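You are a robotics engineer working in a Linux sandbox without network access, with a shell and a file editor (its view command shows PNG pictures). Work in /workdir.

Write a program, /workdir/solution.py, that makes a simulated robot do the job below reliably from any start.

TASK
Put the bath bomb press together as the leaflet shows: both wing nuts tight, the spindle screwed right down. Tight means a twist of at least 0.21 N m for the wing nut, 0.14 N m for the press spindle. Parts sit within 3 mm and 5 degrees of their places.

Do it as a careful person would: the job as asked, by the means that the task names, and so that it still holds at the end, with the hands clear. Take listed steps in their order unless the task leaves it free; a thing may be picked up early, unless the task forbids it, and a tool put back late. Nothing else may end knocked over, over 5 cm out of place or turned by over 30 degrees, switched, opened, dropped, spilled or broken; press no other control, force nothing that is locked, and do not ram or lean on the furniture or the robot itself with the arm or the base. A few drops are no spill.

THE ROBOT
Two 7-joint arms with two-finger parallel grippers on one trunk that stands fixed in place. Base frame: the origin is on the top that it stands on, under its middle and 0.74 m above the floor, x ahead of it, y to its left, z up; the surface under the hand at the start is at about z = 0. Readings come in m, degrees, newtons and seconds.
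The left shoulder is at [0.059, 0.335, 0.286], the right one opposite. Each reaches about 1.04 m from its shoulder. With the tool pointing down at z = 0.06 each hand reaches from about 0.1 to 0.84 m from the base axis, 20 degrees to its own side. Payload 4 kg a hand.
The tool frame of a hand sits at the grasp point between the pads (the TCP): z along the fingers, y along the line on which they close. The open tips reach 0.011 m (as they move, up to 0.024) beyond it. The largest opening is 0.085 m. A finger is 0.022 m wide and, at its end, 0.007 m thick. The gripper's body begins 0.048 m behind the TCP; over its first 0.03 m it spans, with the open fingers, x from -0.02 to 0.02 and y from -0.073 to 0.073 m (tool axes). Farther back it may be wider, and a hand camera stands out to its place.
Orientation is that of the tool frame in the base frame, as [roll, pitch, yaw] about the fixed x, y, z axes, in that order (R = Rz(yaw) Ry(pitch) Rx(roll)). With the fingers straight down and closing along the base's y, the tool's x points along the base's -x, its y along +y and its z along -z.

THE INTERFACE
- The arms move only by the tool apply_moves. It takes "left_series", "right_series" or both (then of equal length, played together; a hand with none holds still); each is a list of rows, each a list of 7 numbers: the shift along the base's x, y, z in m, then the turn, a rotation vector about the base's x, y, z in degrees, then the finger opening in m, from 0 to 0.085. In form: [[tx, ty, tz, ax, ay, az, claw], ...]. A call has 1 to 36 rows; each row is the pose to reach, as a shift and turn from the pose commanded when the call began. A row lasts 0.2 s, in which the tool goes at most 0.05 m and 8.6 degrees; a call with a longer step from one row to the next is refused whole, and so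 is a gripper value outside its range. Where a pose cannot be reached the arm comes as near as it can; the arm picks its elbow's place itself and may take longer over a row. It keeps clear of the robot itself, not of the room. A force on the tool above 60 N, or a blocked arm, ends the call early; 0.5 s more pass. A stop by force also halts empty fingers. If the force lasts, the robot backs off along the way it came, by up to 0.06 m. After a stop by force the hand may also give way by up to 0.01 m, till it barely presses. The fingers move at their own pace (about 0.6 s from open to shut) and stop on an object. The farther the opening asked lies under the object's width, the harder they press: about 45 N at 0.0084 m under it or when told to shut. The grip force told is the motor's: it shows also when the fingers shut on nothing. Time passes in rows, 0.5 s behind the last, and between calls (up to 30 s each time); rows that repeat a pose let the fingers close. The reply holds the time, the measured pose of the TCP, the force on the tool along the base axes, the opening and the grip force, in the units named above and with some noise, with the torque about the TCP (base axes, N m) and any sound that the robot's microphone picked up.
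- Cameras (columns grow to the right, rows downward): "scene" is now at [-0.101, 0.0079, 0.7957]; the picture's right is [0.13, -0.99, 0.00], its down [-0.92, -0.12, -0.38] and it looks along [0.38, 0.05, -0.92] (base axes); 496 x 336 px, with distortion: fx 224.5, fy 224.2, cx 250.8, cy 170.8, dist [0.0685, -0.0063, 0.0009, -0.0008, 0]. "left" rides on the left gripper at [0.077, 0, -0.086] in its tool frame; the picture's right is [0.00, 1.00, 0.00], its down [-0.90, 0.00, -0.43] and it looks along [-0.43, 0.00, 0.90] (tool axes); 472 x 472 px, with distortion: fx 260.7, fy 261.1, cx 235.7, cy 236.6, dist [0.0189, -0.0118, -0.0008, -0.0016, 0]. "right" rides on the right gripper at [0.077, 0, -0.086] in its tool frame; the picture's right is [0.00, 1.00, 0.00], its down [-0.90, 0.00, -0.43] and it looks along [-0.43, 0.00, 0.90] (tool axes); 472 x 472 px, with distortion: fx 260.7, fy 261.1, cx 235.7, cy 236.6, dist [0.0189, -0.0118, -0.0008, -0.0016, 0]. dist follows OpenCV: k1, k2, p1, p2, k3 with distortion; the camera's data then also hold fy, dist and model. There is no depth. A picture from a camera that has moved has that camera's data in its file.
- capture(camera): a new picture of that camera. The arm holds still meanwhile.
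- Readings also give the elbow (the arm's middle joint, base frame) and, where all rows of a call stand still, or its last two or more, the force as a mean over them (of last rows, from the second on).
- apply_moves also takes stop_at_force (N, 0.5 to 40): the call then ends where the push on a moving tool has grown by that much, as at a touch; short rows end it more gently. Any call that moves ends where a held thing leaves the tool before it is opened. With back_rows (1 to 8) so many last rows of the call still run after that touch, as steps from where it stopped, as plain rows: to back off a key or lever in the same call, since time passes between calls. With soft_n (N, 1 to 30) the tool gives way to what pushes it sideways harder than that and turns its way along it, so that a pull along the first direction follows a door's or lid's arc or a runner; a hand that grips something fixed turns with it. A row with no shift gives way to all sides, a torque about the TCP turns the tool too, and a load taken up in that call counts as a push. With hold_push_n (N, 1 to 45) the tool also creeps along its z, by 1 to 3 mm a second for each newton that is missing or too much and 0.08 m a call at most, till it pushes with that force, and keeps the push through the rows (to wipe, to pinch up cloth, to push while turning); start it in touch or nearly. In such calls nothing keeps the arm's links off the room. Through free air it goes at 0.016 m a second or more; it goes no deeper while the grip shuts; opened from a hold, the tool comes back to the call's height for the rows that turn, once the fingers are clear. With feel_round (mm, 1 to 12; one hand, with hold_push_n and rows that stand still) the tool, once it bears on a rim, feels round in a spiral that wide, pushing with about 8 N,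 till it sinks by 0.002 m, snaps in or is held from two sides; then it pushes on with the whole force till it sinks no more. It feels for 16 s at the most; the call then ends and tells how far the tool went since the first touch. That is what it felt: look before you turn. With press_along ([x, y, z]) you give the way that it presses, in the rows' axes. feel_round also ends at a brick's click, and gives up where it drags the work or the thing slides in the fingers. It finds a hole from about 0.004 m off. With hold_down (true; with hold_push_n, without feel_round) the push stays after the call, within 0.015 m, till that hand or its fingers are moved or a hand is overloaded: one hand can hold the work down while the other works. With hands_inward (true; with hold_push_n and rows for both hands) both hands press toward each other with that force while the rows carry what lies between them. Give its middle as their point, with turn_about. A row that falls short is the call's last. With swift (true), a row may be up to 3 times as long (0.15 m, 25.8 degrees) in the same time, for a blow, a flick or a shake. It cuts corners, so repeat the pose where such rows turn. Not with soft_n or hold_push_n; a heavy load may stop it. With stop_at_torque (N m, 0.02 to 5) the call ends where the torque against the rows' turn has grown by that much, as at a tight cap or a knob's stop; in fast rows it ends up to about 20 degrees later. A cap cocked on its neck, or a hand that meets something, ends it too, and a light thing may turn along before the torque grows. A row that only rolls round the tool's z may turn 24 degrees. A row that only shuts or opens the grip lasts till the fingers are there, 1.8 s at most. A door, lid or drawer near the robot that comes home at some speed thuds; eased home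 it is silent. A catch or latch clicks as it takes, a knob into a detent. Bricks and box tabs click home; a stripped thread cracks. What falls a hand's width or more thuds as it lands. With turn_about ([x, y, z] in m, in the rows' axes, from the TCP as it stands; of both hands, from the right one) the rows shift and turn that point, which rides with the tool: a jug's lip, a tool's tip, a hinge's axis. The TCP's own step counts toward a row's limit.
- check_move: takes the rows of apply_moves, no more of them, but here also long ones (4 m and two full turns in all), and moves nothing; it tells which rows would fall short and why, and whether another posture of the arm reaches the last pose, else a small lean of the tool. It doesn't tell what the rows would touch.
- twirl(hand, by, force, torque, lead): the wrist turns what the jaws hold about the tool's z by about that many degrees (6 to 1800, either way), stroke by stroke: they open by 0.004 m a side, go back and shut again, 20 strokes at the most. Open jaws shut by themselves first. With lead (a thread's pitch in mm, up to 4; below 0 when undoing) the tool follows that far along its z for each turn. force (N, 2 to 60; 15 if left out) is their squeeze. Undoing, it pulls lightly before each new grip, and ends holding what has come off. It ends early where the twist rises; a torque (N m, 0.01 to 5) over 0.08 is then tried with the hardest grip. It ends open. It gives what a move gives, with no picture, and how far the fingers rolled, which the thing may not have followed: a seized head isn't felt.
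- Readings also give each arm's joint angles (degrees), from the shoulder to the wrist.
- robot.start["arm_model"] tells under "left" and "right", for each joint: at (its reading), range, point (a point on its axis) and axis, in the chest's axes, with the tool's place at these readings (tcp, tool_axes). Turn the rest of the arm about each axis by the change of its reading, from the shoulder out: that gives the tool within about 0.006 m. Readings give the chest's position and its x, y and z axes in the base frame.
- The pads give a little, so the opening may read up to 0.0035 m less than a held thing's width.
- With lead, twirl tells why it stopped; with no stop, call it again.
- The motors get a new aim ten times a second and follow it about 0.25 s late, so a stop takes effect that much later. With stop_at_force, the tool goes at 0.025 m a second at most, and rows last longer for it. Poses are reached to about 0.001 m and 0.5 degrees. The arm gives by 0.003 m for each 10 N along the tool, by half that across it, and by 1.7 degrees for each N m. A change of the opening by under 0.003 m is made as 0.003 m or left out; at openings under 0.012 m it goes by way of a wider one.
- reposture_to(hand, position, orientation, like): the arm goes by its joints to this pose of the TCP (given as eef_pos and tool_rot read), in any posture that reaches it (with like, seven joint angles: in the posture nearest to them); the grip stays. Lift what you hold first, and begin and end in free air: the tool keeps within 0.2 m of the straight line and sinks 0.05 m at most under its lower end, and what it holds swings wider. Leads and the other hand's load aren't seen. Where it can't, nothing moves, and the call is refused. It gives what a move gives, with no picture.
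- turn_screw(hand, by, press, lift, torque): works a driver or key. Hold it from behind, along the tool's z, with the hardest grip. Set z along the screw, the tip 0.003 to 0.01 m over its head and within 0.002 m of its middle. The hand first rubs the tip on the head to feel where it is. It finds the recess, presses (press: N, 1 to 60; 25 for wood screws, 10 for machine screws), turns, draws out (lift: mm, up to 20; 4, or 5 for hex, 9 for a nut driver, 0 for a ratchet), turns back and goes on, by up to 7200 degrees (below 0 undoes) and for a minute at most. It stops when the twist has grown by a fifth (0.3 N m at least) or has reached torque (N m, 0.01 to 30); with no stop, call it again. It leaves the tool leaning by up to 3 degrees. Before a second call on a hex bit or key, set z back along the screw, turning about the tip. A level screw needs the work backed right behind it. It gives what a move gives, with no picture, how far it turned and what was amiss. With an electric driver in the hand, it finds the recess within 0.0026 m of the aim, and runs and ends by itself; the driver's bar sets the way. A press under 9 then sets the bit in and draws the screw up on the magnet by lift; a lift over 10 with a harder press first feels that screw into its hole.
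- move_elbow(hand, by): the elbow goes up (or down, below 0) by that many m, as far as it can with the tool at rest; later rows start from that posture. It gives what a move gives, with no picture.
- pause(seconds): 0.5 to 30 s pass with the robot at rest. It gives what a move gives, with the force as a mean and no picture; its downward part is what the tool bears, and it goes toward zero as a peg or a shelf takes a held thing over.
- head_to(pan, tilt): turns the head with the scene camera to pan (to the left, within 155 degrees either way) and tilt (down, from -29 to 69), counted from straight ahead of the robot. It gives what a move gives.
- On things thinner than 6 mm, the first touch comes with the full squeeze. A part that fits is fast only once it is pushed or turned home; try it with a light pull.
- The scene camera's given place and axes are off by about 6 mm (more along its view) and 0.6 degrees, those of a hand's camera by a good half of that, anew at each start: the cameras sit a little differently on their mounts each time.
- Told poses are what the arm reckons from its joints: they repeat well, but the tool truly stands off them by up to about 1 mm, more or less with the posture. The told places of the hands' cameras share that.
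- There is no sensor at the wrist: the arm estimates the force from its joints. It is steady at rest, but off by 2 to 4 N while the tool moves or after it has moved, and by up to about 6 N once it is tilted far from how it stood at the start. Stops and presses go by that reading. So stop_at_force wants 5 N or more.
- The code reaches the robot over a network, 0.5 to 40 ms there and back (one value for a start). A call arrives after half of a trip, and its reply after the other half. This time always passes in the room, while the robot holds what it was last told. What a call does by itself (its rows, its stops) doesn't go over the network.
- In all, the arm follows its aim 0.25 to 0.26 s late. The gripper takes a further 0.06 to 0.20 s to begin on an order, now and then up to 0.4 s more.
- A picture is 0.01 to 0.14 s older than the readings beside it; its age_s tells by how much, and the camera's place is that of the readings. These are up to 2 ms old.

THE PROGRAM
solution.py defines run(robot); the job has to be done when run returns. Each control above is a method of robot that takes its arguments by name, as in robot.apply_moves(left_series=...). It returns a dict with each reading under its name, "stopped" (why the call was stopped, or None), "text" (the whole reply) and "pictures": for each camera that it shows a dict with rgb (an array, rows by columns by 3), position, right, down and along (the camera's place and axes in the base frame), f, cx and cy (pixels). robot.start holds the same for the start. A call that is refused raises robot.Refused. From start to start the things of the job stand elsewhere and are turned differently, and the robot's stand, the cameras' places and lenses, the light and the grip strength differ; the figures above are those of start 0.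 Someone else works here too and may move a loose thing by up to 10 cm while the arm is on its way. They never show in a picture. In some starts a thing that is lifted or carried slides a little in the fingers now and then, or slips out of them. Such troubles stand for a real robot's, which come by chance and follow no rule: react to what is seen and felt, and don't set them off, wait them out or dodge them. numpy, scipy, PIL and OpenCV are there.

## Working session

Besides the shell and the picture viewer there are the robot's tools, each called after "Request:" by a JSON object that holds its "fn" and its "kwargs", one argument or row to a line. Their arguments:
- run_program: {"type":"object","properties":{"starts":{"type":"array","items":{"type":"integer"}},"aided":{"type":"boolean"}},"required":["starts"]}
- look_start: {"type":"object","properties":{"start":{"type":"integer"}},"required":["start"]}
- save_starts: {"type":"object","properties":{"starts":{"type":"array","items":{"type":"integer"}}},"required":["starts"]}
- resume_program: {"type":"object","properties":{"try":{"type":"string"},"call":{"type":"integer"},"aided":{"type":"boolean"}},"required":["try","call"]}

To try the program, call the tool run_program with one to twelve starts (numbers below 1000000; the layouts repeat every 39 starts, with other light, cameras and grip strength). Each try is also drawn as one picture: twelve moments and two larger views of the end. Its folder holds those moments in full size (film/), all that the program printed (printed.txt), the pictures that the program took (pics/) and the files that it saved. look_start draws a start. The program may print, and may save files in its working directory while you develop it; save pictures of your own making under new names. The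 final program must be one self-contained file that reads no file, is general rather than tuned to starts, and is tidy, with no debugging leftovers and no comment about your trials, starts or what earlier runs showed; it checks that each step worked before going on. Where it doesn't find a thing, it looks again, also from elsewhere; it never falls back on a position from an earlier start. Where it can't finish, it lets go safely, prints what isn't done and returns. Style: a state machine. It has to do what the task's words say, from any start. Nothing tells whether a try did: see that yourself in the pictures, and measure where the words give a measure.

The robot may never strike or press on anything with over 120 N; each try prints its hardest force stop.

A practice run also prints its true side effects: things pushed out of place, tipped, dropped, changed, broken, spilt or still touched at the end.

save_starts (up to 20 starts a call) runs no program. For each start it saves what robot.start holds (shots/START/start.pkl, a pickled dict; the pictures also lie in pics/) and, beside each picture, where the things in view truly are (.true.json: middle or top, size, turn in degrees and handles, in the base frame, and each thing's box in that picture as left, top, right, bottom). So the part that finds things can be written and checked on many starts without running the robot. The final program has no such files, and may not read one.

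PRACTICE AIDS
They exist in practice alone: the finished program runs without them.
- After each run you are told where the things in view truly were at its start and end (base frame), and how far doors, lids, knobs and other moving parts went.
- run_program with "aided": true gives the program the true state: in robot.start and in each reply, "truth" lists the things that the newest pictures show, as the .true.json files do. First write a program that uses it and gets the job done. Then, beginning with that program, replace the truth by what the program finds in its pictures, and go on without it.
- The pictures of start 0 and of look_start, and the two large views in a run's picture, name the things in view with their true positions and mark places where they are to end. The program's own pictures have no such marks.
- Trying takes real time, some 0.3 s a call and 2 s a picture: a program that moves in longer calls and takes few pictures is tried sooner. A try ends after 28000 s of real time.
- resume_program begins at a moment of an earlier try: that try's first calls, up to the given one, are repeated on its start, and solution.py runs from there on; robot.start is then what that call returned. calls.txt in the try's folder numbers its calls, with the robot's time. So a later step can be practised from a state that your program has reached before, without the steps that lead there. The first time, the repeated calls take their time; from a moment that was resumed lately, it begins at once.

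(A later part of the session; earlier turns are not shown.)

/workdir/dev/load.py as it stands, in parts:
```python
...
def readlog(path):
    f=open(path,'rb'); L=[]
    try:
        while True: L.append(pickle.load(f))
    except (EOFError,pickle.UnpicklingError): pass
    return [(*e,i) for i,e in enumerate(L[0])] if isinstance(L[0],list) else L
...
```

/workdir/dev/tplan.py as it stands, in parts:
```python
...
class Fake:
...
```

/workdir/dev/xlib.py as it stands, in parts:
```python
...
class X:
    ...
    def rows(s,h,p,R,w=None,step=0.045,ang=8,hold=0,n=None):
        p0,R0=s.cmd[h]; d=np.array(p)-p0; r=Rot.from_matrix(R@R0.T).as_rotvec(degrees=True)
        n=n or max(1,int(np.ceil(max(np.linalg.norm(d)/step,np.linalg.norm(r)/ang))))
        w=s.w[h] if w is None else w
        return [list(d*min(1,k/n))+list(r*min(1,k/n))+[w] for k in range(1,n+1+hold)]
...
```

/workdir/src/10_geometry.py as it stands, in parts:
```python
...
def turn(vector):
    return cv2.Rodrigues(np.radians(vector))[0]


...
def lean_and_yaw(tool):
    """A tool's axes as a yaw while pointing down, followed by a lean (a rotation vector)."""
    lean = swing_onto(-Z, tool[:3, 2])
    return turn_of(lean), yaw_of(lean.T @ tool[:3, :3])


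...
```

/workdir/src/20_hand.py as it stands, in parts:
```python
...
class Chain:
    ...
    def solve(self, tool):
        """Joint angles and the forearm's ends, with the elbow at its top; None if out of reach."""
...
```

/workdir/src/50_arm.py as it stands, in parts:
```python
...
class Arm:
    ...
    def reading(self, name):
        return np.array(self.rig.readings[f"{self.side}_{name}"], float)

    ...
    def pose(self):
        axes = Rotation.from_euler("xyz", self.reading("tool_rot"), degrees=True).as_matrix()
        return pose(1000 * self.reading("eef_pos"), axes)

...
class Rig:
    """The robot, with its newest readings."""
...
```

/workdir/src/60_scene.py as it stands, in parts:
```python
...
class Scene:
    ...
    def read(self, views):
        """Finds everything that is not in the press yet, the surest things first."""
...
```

Request:
{"fn": "run_program", "kwargs": {
  "starts": [0,1,2,3,5,6],
  "aided": true
}}

```text
start 0: the program ran to its end; ended at 124 s after 104 calls; force stops 0; side effects: none; picture: runs/009_start0/film.png
truly, at the start (base frame, m): press base middle [0.265, 0.102, 0.085], turned 19.0 degrees; riser ring middle [0.291, 0.339, 0.015], turned 59.0 degrees; lower die middle [0.25, 0.457, 0.027], turned 96.0 degrees; mould sleeve middle [0.372, 0.287, 0.039], turned -89.0 degrees; upper die middle [0.432, 0.435, 0.028], turned 100.0 degrees; press platen middle [0.266, -0.181, 0.024], turned -97.0 degrees; cross bar middle [0.33, -0.188, 0.029], turned -97.0 degrees; return spring middle [0.37, 0.367, 0.059], turned -89.0 degrees; return spring middle [0.368, 0.442, 0.059], turned -89.0 degrees; press spindle middle [0.436, -0.291, 0.021], turned 153.0 degrees; wing nut middle [0.412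, -0.035, 0.007], turned -96.0 degrees; wing nut middle [0.408, -0.109, 0.015], turned -112.0 degrees; leaflet middle [0.588, 0.098, 0.133], turned -99.0 degrees; bar and nut board middle [0.325, -0.188, 0.021], turned -97.0 degrees; die and spring board middle [0.325, 0.366, 0.018], turned -89.0 degrees
truly, at the end (base frame, m): press base middle [0.265, 0.102, 0.085], turned 19.0 degrees; riser ring middle [0.291, 0.339, 0.015], turned 59.0 degrees; lower die middle [0.25, 0.457, 0.027], turned 96.0 degrees; mould sleeve middle [0.372, 0.287, 0.039], turned -89.0 degrees; upper die middle [0.432, 0.435, 0.028], turned 100.0 degrees; press platen middle [0.266, -0.181, 0.024], turned -97.0 degrees; cross bar middle [0.33, -0.188, 0.029], turned -97.0 degrees; return spring middle [0.37, 0.367, 0.059], turned -89.0 degrees; return spring middle [0.368, 0.442, 0.059], turned -89.0 degrees; press spindle middle [0.436, -0.291, 0.021], turned 153.0 degrees; wing nut middle [0.412, -0.035, 0.007], turned -96.0 degrees; wing nut middle [0.408, -0.109, 0.015], turned -112.0 degrees; die and spring board middle [0.325, 0.366, 0.018], turned -89.0 degrees; leaflet middle [0.588, 0.098, 0.133], turned -99.0 degrees
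of the arm reaches the la
    CHECK (row 16: joint 6, 7 at its end (1 is at the shoulder); short by 0.014 m and 4.0 degrees; another posture of the arm reaches the la
    DETOUR
    [('leafle', (587, 97, 132, 0)), ('base', (265, 102, 85, 0)), ('bar bo', (324, -188, 21, 0)), ('die bo', (325, 366, 16, 0)), ('riser ', (290, 339, 13, 1)), ('lower ', (251, 457, 24, 3)), ('sleeve', (372, 287, 37, 0)), ('upper ', (433, 435, 27, 11)), ('spring', (369, 441, 59, 1)), ('spring', (371, 370, 57, 2)), ('platen', (265, -181, 24, 2)), ('cross ', (330, -189, 29, 0)), ('wing n', (413, -36, 6, 93)), ('wing n', (408, -111, 14, 97)), ('spindl', (436, -292, 22, 91))]
    CHECK (row 25: joint 6, 7 at its end (1 is at the shoulder); short by 0.001 m and 5.0 degrees; another posture of the arm reaches the la
    CHECK (row 14: joint 6, 7 at its end (1 is at the shoulder); short by 0.001 m and 13.0 degrees; another posture of the arm reaches the l
    CHECK (row 14: joint 6, 7 at its end (1 is at the shoulder); short by 0.001 m and 7.0 degrees; another posture of the arm reaches the la
    CHECK (row 15: joint 6, 7 at its end (1 is at the shoulder); short by 0.002 m and 18.0 degrees; another posture of the arm reaches the l
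    CHECK (row 14: joint 6, 7 at its end (1 is at the shoulder); short by 0.001 m and 7.0 degrees; another posture of the arm reaches the la
    CHECK (row 15: joint 6, 7 at its end (1 is at the shoulder); short by 0.001 m and 5.0 degrees; another posture of the arm reaches the la
    DETOUR
    CHECK (row 33: joint 6, 7 at its end (1 is at the shoulder); short by 0.001 m and 9.0 degrees; another posture of the arm reaches the la
    CHECK (row 18: joint 6, 7 at its end (1 is at the shoulder); short by 0.002 m and 17.0 degrees; another posture of the arm reaches the l
    CHECK (row 18: joint 6, 7 at its end (1 is at the shoulder); short by 0.002 m and 10.0 degrees; another posture of the arm reaches the l
    CHECK (row 18: joint 6, 7 at its end (1 is at the shoulder); short by 0.001 m and 5.0 degrees; another posture of the arm reaches the la
    CHECK (row 18: joint 6, 7 at its end (1 is at the shoulder); short by 0.001 m and 9.0 degrees; another posture of the arm reaches the la
    CHECK (row 19: joint 6, 7 at its end (1 is at the shoulder); short by 0.001 m and 8.0 degrees; another posture of the arm reaches the la
    DETOUR
[(10, [47, 58]), (9, [61, 72]), (8, [75, 78]), (3, [83, 86]), (2, [89, 92]), (1, [95, 98]), (0, [101, 104])] 104 123.6 18.270546332

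start 1: the program ran to its end; ended at 137 s after 112 calls; force stops 0; side effects: none; picture: runs/009_start1/film.png
truly, at the start (base frame, m): press base middle [0.186, 0.032, 0.085], turned 11.0 degrees; riser ring middle [0.169, 0.203, 0.015], turned -92.0 degrees; lower die middle [0.175, 0.363, 0.027], turned -92.0 degrees; mould sleeve middle [0.305, 0.214, 0.039], turned -38.0 degrees; upper die middle [0.186, 0.292, 0.032], turned 142.0 degrees; press platen middle [0.208, -0.275, 0.024], turned -65.0 degrees; cross bar middle [0.266, -0.247, 0.029], turned -65.0 degrees; return spring middle [0.265, 0.279, 0.059], turned -92.0 degrees; return spring middle [0.268, 0.354, 0.059], turned -92.0 degrees; press spindle middle [0.34, -0.257, 0.046], turned -146.0 degrees; wing nut middle [0.335, -0.084, 0.007], turned -164.0 degrees; wing nut middle [0.34, -0.174, 0.007], turned 153.0 degrees; leaflet middle [0.519, 0.018, 0.133], turned -87.0 degrees; bar and nut board middle [0.262, -0.249, 0.021], turned -65.0 degrees; die and spring board middle [0.22, 0.281, 0.018], turned -92.0 degrees
truly, at the end (base frame, m): press base middle [0.186, 0.032, 0.085], turned 11.0 degrees; riser ring middle [0.169, 0.203, 0.015], turned -92.0 degrees; lower die middle [0.175, 0.363, 0.027], turned -92.0 degrees; mould sleeve middle [0.305, 0.214, 0.039], turned -38.0 degrees; upper die middle [0.186, 0.292, 0.032], turned 142.0 degrees; press platen middle [0.208, -0.275, 0.024], turned -65.0 degrees; cross bar middle [0.266, -0.247, 0.029], turned -65.0 degrees; return spring middle [0.265, 0.279, 0.059], turned -92.0 degrees; return spring middle [0.268, 0.354, 0.059], turned -92.0 degrees; press spindle middle [0.34, -0.257, 0.046], turned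 -146.0 degrees; wing nut middle [0.335, -0.084, 0.007], turned -164.0 degrees; wing nut middle [0.34, -0.174, 0.007], turned 153.0 degrees; die and spring board middle [0.22, 0.281, 0.018], turned -92.0 degrees; leaflet middle [0.519, 0.018, 0.133], turned -87.0 degrees; bar and nut board middle [0.262, -0.249, 0.021], turned -65.0 degrees
 short by 0.001 m and 5.0 degrees; another posture of the arm reaches the la
    CHECK (row 15: joint 6, 7 at its end (1 is at the shoulder); short by 0.002 m and 16.0 degrees; another posture of the arm reaches the l
    CHECK (row 15: joint 6, 7 at its end (1 is at the shoulder); short by 0.001 m and 13.0 degrees; another posture of the arm reaches the l
    CHECK (row 15: joint 6, 7 at its end (1 is at the shoulder); short by 0.002 m and 12.0 degrees; another posture of the arm reaches the l
    CHECK (row 15: joint 6, 7 at its end (1 is at the shoulder); short by 0.001 m and 5.0 degrees; another posture of the arm reaches the la
    DETOUR
    CHECK (row 32: joint 6, 7 at its end (1 is at the shoulder); short by 0.001 m and 3.0 degrees; another posture of the arm reaches the la
    CHECK (row 17: joint 6, 7 at its end (1 is at the shoulder); short by 0.001 m and 3.0 degrees; another posture of the arm reaches the la
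    CHECK (row 18: joint 6, 7 at its end (1 is at the shoulder); short by 0.002 m and 12.0 degrees; another posture of the arm reaches the l
    CHECK (row 18: joint 6, 7 at its end (1 is at the shoulder); short by 0.001 m and 7.0 degrees; another posture of the arm reaches the la
    CHECK (row 18: joint 6, 7 at its end (1 is at the shoulder); short by 0.001 m and 4.0 degrees; another posture of the arm reaches the la
    CHECK (row 19: joint 6, 7 at its end (1 is at the shoulder); short by 0.002 m and 9.0 degrees; another posture of the arm reaches the la
    DETOUR
    CHECK (row 6: joint 6, 7 at its end (1 is at the shoulder); short by 0.037 m and 6.0 degrees; another posture of the arm reaches the las
    CHECK (row 7: joint 6, 7 at its end (1 is at the shoulder); short by 0.03 m and 5.0 degrees; another posture of the arm reaches the last
    CHECK (row 7: joint 6, 7 at its end (1 is at the shoulder); short by 0.007 m and 1.0 degrees; another posture of the arm reaches the las
    CHECK (row 8: joint 6, 7 at its end (1 is at the shoulder); short by 0.014 m and 3.0 degrees; another posture of the arm reaches the las
    CHECK (row 9: joint 6, 7 at its end (1 is at the shoulder); short by 0.005 m and 1.0 degrees; another posture of the arm reaches the las
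    CHECK (row 10: joint 6, 7 at its end (1 is at the shoulder); short by 0.02 m and 4.0 degrees; another posture of the arm reaches the las
    DETOUR
[(10, [47, 58]), (9, [61, 72]), (8, [75, 78]), (3, [91, 94]), (2, [97, 100]), (1, [103, 106]), (0, [109, 112])] 112 136.9 21.77584665

start 2: the program ran to its end; ended at 126 s after 105 calls; force stops 0; side effects: none; picture: runs/009_start2/film.png
truly, at the start (base frame, m): press base middle [0.248, 0.138, 0.085], turned 2.0 degrees; riser ring middle [0.24, 0.306, 0.012], turned 105.0 degrees; lower die middle [0.405, 0.523, 0.024], turned 129.0 degrees; mould sleeve middle [0.444, 0.312, 0.035], turned 137.0 degrees; upper die middle [0.273, 0.406, 0.032], turned -78.0 degrees; press platen middle [0.208, -0.075, 0.024], turned -104.0 degrees; cross bar middle [0.271, -0.091, 0.029], turned -104.0 degrees; return spring middle [0.364, 0.426, 0.059], turned -78.0 degrees; press spindle middle [0.453, -0.141, 0.021], turned -2.0 degrees; wing nut middle [0.384, -0.038, 0.007], turned 107.0 degrees; wing nut middle [0.332, -0.086, 0.017], turned -104.0 degrees; bar and nut board middle [0.266, -0.09, 0.021], turned -104.0 degrees; leaflet middle [0.623, 0.117, 0.133], turned -90.0 degrees; die and spring board middle [0.32, 0.416, 0.018], turned -78.0 degrees
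truly, at the end (base frame, m): press base middle [0.248, 0.138, 0.085], turned 2.0 degrees; riser ring middle [0.24, 0.306, 0.012], turned 105.0 degrees; lower die middle [0.405, 0.523, 0.024], turned 129.0 degrees; upper die middle [0.273, 0.406, 0.032], turned -78.0 degrees; press platen middle [0.208, -0.075, 0.024], turned -104.0 degrees; cross bar middle [0.271, -0.091, 0.029], turned -104.0 degrees; return spring middle [0.364, 0.426, 0.059], turned -78.0 degrees; return spring middle [0.348, 0.499, 0.059], turned -78.0 degrees; press spindle middle [0.453, -0.141, 0.021], turned -2.0 degrees; wing nut middle [0.384, -0.038, 0.007], turned 107.0 degrees; wing nut middle [0.332, -0.086, 0.017], turned -104.0 degrees; die and spring board middle [0.32, 0.416, 0.018], turned -78.0 degrees; leaflet middle [0.623, 0.117, 0.133], turned -90.0 degrees; bar and nut board middle [0.266, -0.09, 0.021], turned -104.0 degrees
ure of the arm reaches the la
    CHECK (row 16: joint 6, 7 at its end (1 is at the shoulder); short by 0.013 m and 4.0 degrees; another posture of the arm reaches the la
    DETOUR
    [('leafle', (623, 115, 130, 0)), ('base', (249, 137, 84, 0)), ('bar bo', (266, -90, 22, 0)), ('die bo', (321, 415, 17, 0)), ('riser ', (241, 306, 9, 11)), ('lower ', (407, 523, 20, 14)), ('sleeve', (446, 311, 33, 9)), ('upper ', (274, 406, 29, 2)), ('spring', (365, 425, 50, 1)), ('spring', (349, 502, 50, 1)), ('platen', (208, -75, 24, 0)), ('cross ', (271, -91, 29, 1)), ('wing n', (384, -39, 8, 89)), ('wing n', (331, -86, 18, 2)), ('spindl', (453, -141, 22, 91))]
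    CHECK (row 21: joint 7 at its end (1 is at the shoulder); short by 0.0 m and 5.0 degrees; another posture of the arm reaches the last po
    CHECK (row 12: joint 6, 7 at its end (1 is at the shoulder); short by 0.002 m and 12.0 degrees; another posture of the arm reaches the l
    CHECK (row 12: joint 6, 7 at its end (1 is at the shoulder); short by 0.001 m and 6.0 degrees; another posture of the arm reaches the la
    CHECK (row 13: joint 6, 7 at its end (1 is at the shoulder); short by 0.002 m and 17.0 degrees; another posture of the arm reaches the l
    CHECK (row 12: joint 6, 7 at its end (1 is at the shoulder); short by 0.001 m and 5.0 degrees; another posture of the arm reaches the la
    CHECK (row 13: joint 6, 7 at its end (1 is at the shoulder); short by 0.001 m and 4.0 degrees; another posture of the arm reaches the la
    DETOUR
    CHECK (row 33: joint 6, 7 at its end (1 is at the shoulder); short by 0.002 m and 10.0 degrees; another posture of the arm reaches the l
    CHECK (row 18: joint 6, 7 at its end (1 is at the shoulder); short by 0.002 m and 18.0 degrees; another posture of the arm reaches the l
    CHECK (row 18: joint 6, 7 at its end (1 is at the shoulder); short by 0.002 m and 12.0 degrees; another posture of the arm reaches the l
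    CHECK (row 18: joint 6, 7 at its end (1 is at the shoulder); short by 0.001 m and 7.0 degrees; another posture of the arm reaches the la
    CHECK (row 18: joint 6, 7 at its end (1 is at the shoulder); short by 0.002 m and 12.0 degrees; another posture of the arm reaches the l
    CHECK (row 19: joint 6, 7 at its end (1 is at the shoulder); short by 0.001 m and 11.0 degrees; another posture of the arm reaches the l
    DETOUR
[(10, [47, 58]), (9, [61, 72]), (8, [75, 78]), (3, [83, 86]), (2, [89, 92]), (1, [95, 98]), (0, [102, 105])] 105 125.7 20.341188854

start 3: the program ran to its end; ended at 132 s after 107 calls; force stops 0; side effects: none; picture: runs/009_start3/film.png
truly, at the start (base frame, m): press base middle [0.26, 0.131, 0.085], turned -165.0 degrees; riser ring middle [0.316, 0.334, 0.015], turned 18.0 degrees; lower die middle [0.244, 0.489, 0.027], turned 69.0 degrees; mould sleeve middle [0.418, 0.352, 0.035], turned 166.0 degrees; upper die middle [0.314, 0.421, 0.032], turned -2.0 degrees; press platen middle [0.266, -0.113, 0.024], turned -94.0 degrees; cross bar middle [0.331, -0.117, 0.029], turned -94.0 degrees; return spring middle [0.362, 0.405, 0.059], turned -103.0 degrees; return spring middle [0.379, 0.478, 0.059], turned -103.0 degrees; press spindle middle [0.348, -0.256, 0.015], turned 89.0 degrees; wing nut middle [0.39, 0.011, 0.007], turned -86.0 degrees; wing nut middle [0.388, -0.07, 0.015], turned -19.0 degrees; leaflet middle [0.635, 0.205, 0.133], turned -90.0 degrees; die and spring board middle [0.318, 0.415, 0.018], turned -103.0 degrees; bar and nut board middle [0.326, -0.117, 0.021], turned -94.0 degrees
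truly, at the end (base frame, m): press base middle [0.26, 0.131, 0.085], turned -165.0 degrees; riser ring middle [0.316, 0.334, 0.015], turned 18.0 degrees; lower die middle [0.244, 0.489, 0.027], turned 69.0 degrees; mould sleeve middle [0.418, 0.352, 0.035], turned 166.0 degrees; upper die middle [0.314, 0.421, 0.032], turned -2.0 degrees; press platen middle [0.266, -0.113, 0.024], turned -94.0 degrees; cross bar middle [0.331, -0.117, 0.029], turned -94.0 degrees; return spring middle [0.362, 0.405, 0.059], turned -103.0 degrees; return spring middle [0.379, 0.478, 0.059], turned -103.0 degrees; press spindle middle [0.348, -0.256, 0.015], turned 89.0 degrees; wing nut middle [0.39, 0.011, 0.007], turned -86.0 degrees; wing nut middle [0.388, -0.07, 0.015], turned -19.0 degrees; die and spring board middle [0.318, 0.415, 0.018], turned -103.0 degrees; leaflet middle [0.635, 0.205, 0.133], turned -90.0 degrees
; short by 0.001 m and 6.0 degrees; another posture of the arm reaches the la
    CHECK (row 15: joint 6, 7 at its end (1 is at the shoulder); short by 0.001 m and 16.0 degrees; another posture of the arm reaches the l
    CHECK (row 15: joint 6, 7 at its end (1 is at the shoulder); short by 0.001 m and 12.0 degrees; another posture of the arm reaches the l
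    CHECK (row 15: joint 6, 7 at its end (1 is at the shoulder); short by 0.002 m and 9.0 degrees; another posture of the arm reaches the la
    CHECK (row 16: joint 6, 7 at its end (1 is at the shoulder); short by 0.002 m and 17.0 degrees; another posture of the arm reaches the l
    DETOUR
    CHECK (row 32: joint 6, 7 at its end (1 is at the shoulder); short by 0.001 m and 9.0 degrees; another posture of the arm reaches the la
    CHECK (row 17: joint 6, 7 at its end (1 is at the shoulder); short by 0.002 m and 9.0 degrees; another posture of the arm reaches the la
    CHECK (row 18: joint 6, 7 at its end (1 is at the shoulder); short by 0.002 m and 18.0 degrees; another posture of the arm reaches the l
    CHECK (row 18: joint 6, 7 at its end (1 is at the shoulder); short by 0.001 m and 13.0 degrees; another posture of the arm reaches the l
    CHECK (row 18: joint 6, 7 at its end (1 is at the shoulder); short by 0.002 m and 9.0 degrees; another posture of the arm reaches the la
    CHECK (row 19: joint 6, 7 at its end (1 is at the shoulder); short by 0.001 m and 15.0 degrees; another posture of the arm reaches the l
    DETOUR
    CHECK (row 22: joint 6, 7 at its end (1 is at the shoulder); short by 0.0 m and 7.0 degrees; another posture of the arm reaches the last
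    CHECK (row 12: joint 6, 7 at its end (1 is at the shoulder); short by 0.001 m and 7.0 degrees; another posture of the arm reaches the la
    CHECK (row 13: joint 6, 7 at its end (1 is at the shoulder); short by 0.001 m and 16.0 degrees; another posture of the arm reaches the l
    CHECK (row 13: joint 6, 7 at its end (1 is at the shoulder); short by 0.002 m and 10.0 degrees; another posture of the arm reaches the l
    CHECK (row 13: joint 6, 7 at its end (1 is at the shoulder); short by 0.001 m and 6.0 degrees; another posture of the arm reaches the la
    CHECK (row 14: joint 6, 7 at its end (1 is at the shoulder); short by 0.001 m and 12.0 degrees; another posture of the arm reaches the l
    DETOUR
[(10, [42, 53]), (9, [56, 67]), (8, [70, 81]), (3, [86, 89]), (2, [92, 95]), (1, [98, 101]), (0, [104, 107])] 107 131.5 19.460404706

start 5: the program ran to its end; ended at 120 s after 104 calls; force stops 0; side effects: none; picture: runs/009_start5/film.png
truly, at the start (base frame, m): press base middle [0.253, 0.17, 0.085], turned 25.0 degrees; riser ring middle [0.16, 0.409, 0.015], turned -2.0 degrees; lower die middle [0.276, 0.542, 0.024], turned 102.0 degrees; mould sleeve middle [0.351, 0.337, 0.036], turned 60.0 degrees; upper die middle [0.238, 0.421, 0.032], turned 166.0 degrees; press platen middle [0.127, -0.118, 0.024], turned -83.0 degrees; cross bar middle [0.191, -0.11, 0.029], turned -83.0 degrees; return spring middle [0.294, 0.407, 0.059], turned -92.0 degrees; return spring middle [0.296, 0.482, 0.059], turned -92.0 degrees; press spindle middle [0.275, -0.196, 0.021], turned 120.0 degrees; wing nut middle [0.251, 0.017, 0.015], turned -11.0 degrees; wing nut middle [0.246, -0.083, 0.017], turned -83.0 degrees; leaflet middle [0.525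, 0.067, 0.133], turned -92.0 degrees; bar and nut board middle [0.186, -0.111, 0.021], turned -83.0 degrees; die and spring board middle [0.249, 0.409, 0.018], turned -92.0 degrees
truly, at the end (base frame, m): press base middle [0.253, 0.17, 0.085], turned 25.0 degrees; riser ring middle [0.16, 0.409, 0.015], turned -2.0 degrees; lower die middle [0.276, 0.542, 0.024], turned 102.0 degrees; mould sleeve middle [0.351, 0.337, 0.036], turned 60.0 degrees; upper die middle [0.238, 0.421, 0.032], turned 166.0 degrees; press platen middle [0.127, -0.118, 0.024], turned -83.0 degrees; cross bar middle [0.191, -0.11, 0.029], turned -83.0 degrees; return spring middle [0.294, 0.407, 0.059], turned -92.0 degrees; return spring middle [0.296, 0.482, 0.059], turned -92.0 degrees; press spindle middle [0.275, -0.196, 0.021], turned 120.0 degrees; wing nut middle [0.251, 0.017, 0.015], turned -11.0 degrees; wing nut middle [0.246, -0.083, 0.017], turned -83.0 degrees; die and spring board middle [0.249, 0.409, 0.018], turned -92.0 degrees
nother posture of the arm reaches the la
    CHECK (row 16: joint 6, 7 at its end (1 is at the shoulder); short by 0.014 m and 5.0 degrees; another posture of the arm reaches the la
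    DETOUR
    [('leafle', (523, 67, 132, 0)), ('base', (253, 169, 85, 0)), ('bar bo', (186, -111, 21, 0)), ('die bo', (249, 409, 16, 0)), ('riser ', (160, 409, 13, 1)), ('lower ', (276, 542, 21, 12)), ('sleeve', (351, 337, 36, 13)), ('upper ', (238, 421, 31, 1)), ('spring', (298, 481, 58, 1)), ('spring', (292, 408, 52, 2)), ('platen', (126, -119, 24, 0)), ('cross ', (191, -110, 30, 1)), ('wing n', (251, 16, 15, 88)), ('wing n', (246, -83, 18, 2)), ('spindl', (275, -196, 22, 89))]
    CHECK (row 25: joint 6, 7 at its end (1 is at the shoulder); short by 0.002 m and 4.0 degrees; another posture of the arm reaches the la
    CHECK (row 14: joint 6, 7 at its end (1 is at the shoulder); short by 0.001 m and 13.0 degrees; another posture of the arm reaches the l
    CHECK (row 14: joint 6, 7 at its end (1 is at the shoulder); short by 0.001 m and 7.0 degrees; another posture of the arm reaches the la
    CHECK (row 14: joint 6, 7 at its end (1 is at the shoulder); short by 0.002 m and 4.0 degrees; another posture of the arm reaches the la
    CHECK (row 14: joint 6, 7 at its end (1 is at the shoulder); short by 0.001 m and 11.0 degrees; another posture of the arm reaches the l
    CHECK (row 15: joint 6, 7 at its end (1 is at the shoulder); short by 0.002 m and 12.0 degrees; another posture of the arm reaches the l
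    DETOUR
    CHECK (row 29: the arm would meet the robot's body; short by 0.0 m and 3.0 degrees; another posture of the arm reaches the last pose)
    CHECK (row 15: the arm would meet the robot's body; short by 0.0 m and 3.0 degrees; another posture of the arm reaches the last pose)
    CHECK (row 16: the arm would meet the robot's body; short by 0.0 m and 14.0 degrees; another posture of the arm reaches the last pose)
    CHECK (row 16: the arm would meet the robot's body; short by 0.0 m and 8.0 degrees; another posture of the arm reaches the last pose)
    CHECK (row 16: the arm would meet the robot's body; short by 0.0 m and 7.0 degrees; another posture of the arm reaches the last pose)
    CHECK (row 19: joint 6, 7 at its end (1 is at the shoulder); short by 0.001 m and 13.0 degrees; another posture of the arm reaches the l
    DETOUR
[(10, [47, 58]), (9, [61, 72]), (8, [75, 78]), (3, [83, 86]), (2, [89, 92]), (1, [95, 98]), (0, [101, 104])] 104 120.5 19.908963886

start 6: the program ran to its end; ended at 111 s after 91 calls; force stops 0; side effects: none; picture: runs/009_start6/film.png
truly, at the start (base frame, m): press base middle [0.259, 0.078, 0.085], turned 91.0 degrees; riser ring middle [0.252, 0.277, 0.015], turned -27.0 degrees; lower die middle [0.305, 0.466, 0.024], turned 78.0 degrees; mould sleeve middle [0.45, 0.296, 0.035], turned 176.0 degrees; upper die middle [0.327, 0.36, 0.032], turned 1.0 degrees; press platen middle [0.198, -0.166, 0.024], turned -86.0 degrees; cross bar middle [0.262, -0.162, 0.029], turned -86.0 degrees; return spring middle [0.38, 0.341, 0.059], turned -85.0 degrees; return spring middle [0.374, 0.416, 0.059], turned -85.0 degrees; press spindle middle [0.338, -0.282, 0.028], turned -124.0 degrees; wing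 nut middle [0.324, -0.056, 0.015], turned -66.0 degrees; wing nut middle [0.359, -0.133, 0.007], turned 49.0 degrees; leaflet middle [0.546, -0.054, 0.133], turned -94.0 degrees; die and spring board middle [0.335, 0.338, 0.018], turned -85.0 degrees; bar and nut board middle [0.257, -0.162, 0.021], turned -86.0 degrees
truly, at the end (base frame, m): press base middle [0.259, 0.078, 0.085], turned 91.0 degrees; riser ring middle [0.252, 0.277, 0.015], turned -27.0 degrees; lower die middle [0.305, 0.466, 0.024], turned 78.0 degrees; mould sleeve middle [0.45, 0.296, 0.035], turned 176.0 degrees; upper die middle [0.327, 0.36, 0.032], turned 1.0 degrees; press platen middle [0.198, -0.166, 0.024], turned -86.0 degrees; cross bar middle [0.262, -0.162, 0.029], turned -86.0 degrees; return spring middle [0.38, 0.341, 0.059], turned -85.0 degrees; return spring middle [0.374, 0.416, 0.059], turned -85.0 degrees; press spindle middle [0.338, -0.282, 0.028], turned -124.0 degrees; wing nut middle [0.324, -0.056, 0.015], turned -66.0 degrees; wing nut middle [0.359, -0.133, 0.007], turned 49.0 degrees; die and spring board middle [0.335, 0.338, 0.018], turned -85.0 degrees; leaflet middle [0.546, -0.054, 0.133], turned -94.0 degrees
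2 MemTotal:        4080364 kB
[0 t=0 cpu=0] 0 survey 
    CHECK (row 8: joint 6, 7 at its end (1 is at the shoulder); short by 0.003 m and 1.0 degrees; another posture of the arm reaches the las
    CHECK (row 9: joint 6, 7 at its end (1 is at the shoulder); short by 0.019 m and 7.0 degrees; another posture of the arm reaches the las
    CHECK (row 9: joint 6, 7 at its end (1 is at the shoulder); short by 0.02 m and 8.0 degrees; another posture of the arm reaches the last
    DETOUR
    [('leafle', (546, -54, 131, 0)), ('base', (260, 77, 84, 0)), ('bar bo', (257, -162, 21, 0)), ('die bo', (336, 338, 16, 0)), ('riser ', (253, 276, 12, 2)), ('lower ', (306, 466, 22, 17)), ('sleeve', (452, 295, 34, 10)), ('upper ', (329, 360, 30, 1)), ('spring', (376, 416, 55, 0)), ('spring', (382, 340, 56, 2)), ('platen', (198, -166, 24, 1)), ('cross ', (262, -161, 29, 1)), ('wing n', (358, -133, 8, 92)), ('wing n', (325, -58, 14, 91)), ('spindl', (338, -282, 29, 90))]
    CHECK (row 27: joint 6, 7 at its end (1 is at the shoulder); short by 0.001 m and 5.0 degrees; another posture of the arm reaches the la
    CHECK (row 15: joint 6, 7 at its end (1 is at the shoulder); short by 0.001 m and 13.0 degrees; another posture of the arm reaches the l
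    CHECK (row 15: joint 6, 7 at its end (1 is at the shoulder); short by 0.001 m and 8.0 degrees; another posture of the arm reaches the la
    CHECK (row 15: joint 6, 7 at its end (1 is at the shoulder); short by 0.002 m and 4.0 degrees; another posture of the arm reaches the la
    CHECK (row 15: joint 6, 7 at its end (1 is at the shoulder); short by 0.0 m and 11.0 degrees; another posture of the arm reaches the las
    CHECK (row 16: joint 6, 7 at its end (1 is at the shoulder); short by 0.001 m and 12.0 degrees; another posture of the arm reaches the l
    DETOUR
[(10, [42, 53]), (9, [56, 59]), (8, [62, 65]), (3, [70, 73]), (2, [76, 79]), (1, [82, 85]), (0, [88, 91])] 91 110.7 18.516702248
```

```bash
cd /workdir && cat > /tmp/d2.py <<'E'
exec(open('/workdir/dev/tplan.py').read().split("if __name__")[0])
L=readlog('runs/009_start6/log.pkl'); rig=Rig(Fake(6)); 
for n,k,r,i in L[:56]:
    if isinstance(r,dict) and 'left_eef_pos' in r: rig.readings=r
    if n=='check_move' and 'short' in r['text'] and L[i-1][0]!='check_move':
        key=list(k)[0]; arm=rig.arms[key[0]=='r']; rows=np.array(k[key]); print(i,key,arm.reading('joint angles'),arm.pose[:3,3],lean_and_yaw(arm.pose),r['text'][-330:])
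        for q in rows[::3]:
            p=pose(arm.pose[:3,3]+1000*q[:3],turn(q[3:6])@arm.pose[:3,:3]); print('  ',q[:3]*1000,q[3:6],arm.chain.solve(p)[0].round())
    if n=='reposture_to': print(i,k,rig.arms[k['hand']=='right'].reading('joint angles'))
E
python3 /tmp/d2.py
```

```text
2 right_series [-29.3  28.6 -64.9  81.2  25.8  86.1 145.4] [ 482.4 -251.3  330. ] (array([-0. , -0.1,  0. ]), 179.9) right hand would fall short: row 8, 9, 10, 11, 12, 13, 14, 15, 16, 17, 18 (row 8: joint 6, 7 at its end (1 is at the shoulder); short by 0.003 m and 1.0 degrees; another posture of the arm reaches the last pose)
   [-10.42 -16.5    0.  ] [-0.01  0.01  7.43] [  9.  15.  -0.  85.   0.  80. 179.]
   [-41.69 -65.99   0.  ] [-0.05  0.02 29.74] [   2.   10.   -0.   91.    0.   79. -152.]
   [ -72.96 -115.48    0.  ] [-0.07  0.04 52.04] [  -6.    6.    0.   96.   -0.   78. -122.]
   [-104.23 -164.97    0.  ] [-0.09  0.05 74.34] [-15.   3.  -0.  99.  -0.  78. -91.]
   [-135.5  -214.46    0.  ] [-0.11  0.06 96.65] [-25.   1.  -0. 101.  -0.  78. -58.]
   [-166.77 -263.95    0.  ] [ -0.11   0.06 118.95] [-36.   1.   0. 101.  -0.  78. -25.]
6 {'hand': 'right', 'position': [0.3, -0.54, 0.36], 'orientation': [180.0, 0.0, -49.99999999999999], 'like': [-41.17240124550192, 0.9044581806533927, 2.4051834977767974e-13, 95.83955846210469, -0.003633290690800095, 83.25938688569074, -8.818879585788409]} [-48.2   1.3  -7.1  95.5   0.3  83.5  -9. ]
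43 right_series [-18.7  19.8 -35.5 131.3  20.9  34.2 -92.4] [ 337.1 -281.1  114.8] (array([-0.17, -0.1 ,  0.  ]), -59.7) right hand would fall short: row 27, 28, 29, 30, 31, 32, 33, 34, 35 (row 27: joint 6, 7 at its end (1 is at the shoulder); short by 0.001 m and 5.0 degrees; another posture of the arm reaches the last pose)
   [ 0.01 -0.03 -0.02] [ 0.02 -0.02 -7.72] [ 10.  16.   0. 132.   0.  32. -78.]
   [ 0.05 -0.12 -0.07] [  0.07  -0.08 -30.89] [  10.   16.    0.  132.    0.   32. -101.]
   [ 0.09 -0.21 -0.13] [  0.12  -0.13 -54.06] [  10.   16.    0.  132.    0.   32. -124.]
   [ 0.13 -0.3  -0.18] [  0.16  -0.18 -77.23] [  10.   16.    0.  132.    0.   32. -147.]
   [ 0.17 -0.39 -0.24] [   0.19   -0.22 -100.4 ] [  10.   16.   -0.  132.    0.   32. -170.]
   [ 0.21 -0.48 -0.29] [   0.21   -0.26 -123.57] [ 10.  16.   0. 132.   0.  32. 167.]
   [ 0.24 -0.57 -0.35] [   0.22   -0.3  -146.73] [ 10.  16.   0. 132.   0.  32. 143.]
   [ 0.28 -0.66 -0.4 ] [   0.22   -0.34 -169.9 ] [ 10.  16.  -0. 132.   0.  32. 120.]
   [ 0.32 -0.74 -0.46] [   0.19   -0.39 -193.07] [ 10.  16.  -0. 132.   0.  32.  97.]
   [ 0.36 -0.83 -0.51] [   0.14   -0.44 -216.24] [ 10.  16.   0. 132.   0.  32.  74.]
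   [ 0.4  -0.92 -0.56] [   0.05   -0.51 -239.41] [ 10.  16.   0. 132.   0.  32.  51.]
   [ 0.44 -1.01 -0.62] [  -0.1    -0.61 -262.58] [ 10.  16.  -0. 132.   0.  32.  28.]
50 {'hand': 'right', 'position': [0.33754906430456794, -0.28214272809541363, 0.36], 'orientation': [180.0, 0.0, 29.999999999999993], 'like': [9.803252143047814, -4.178502073121933, -0.0, 100.72691491784337, -0.0015106344484365763, 83.45631327763726, 20.205191339831174]} [  4.2  -4.   -4.8 100.6  -0.3  83.5  20.8]
```

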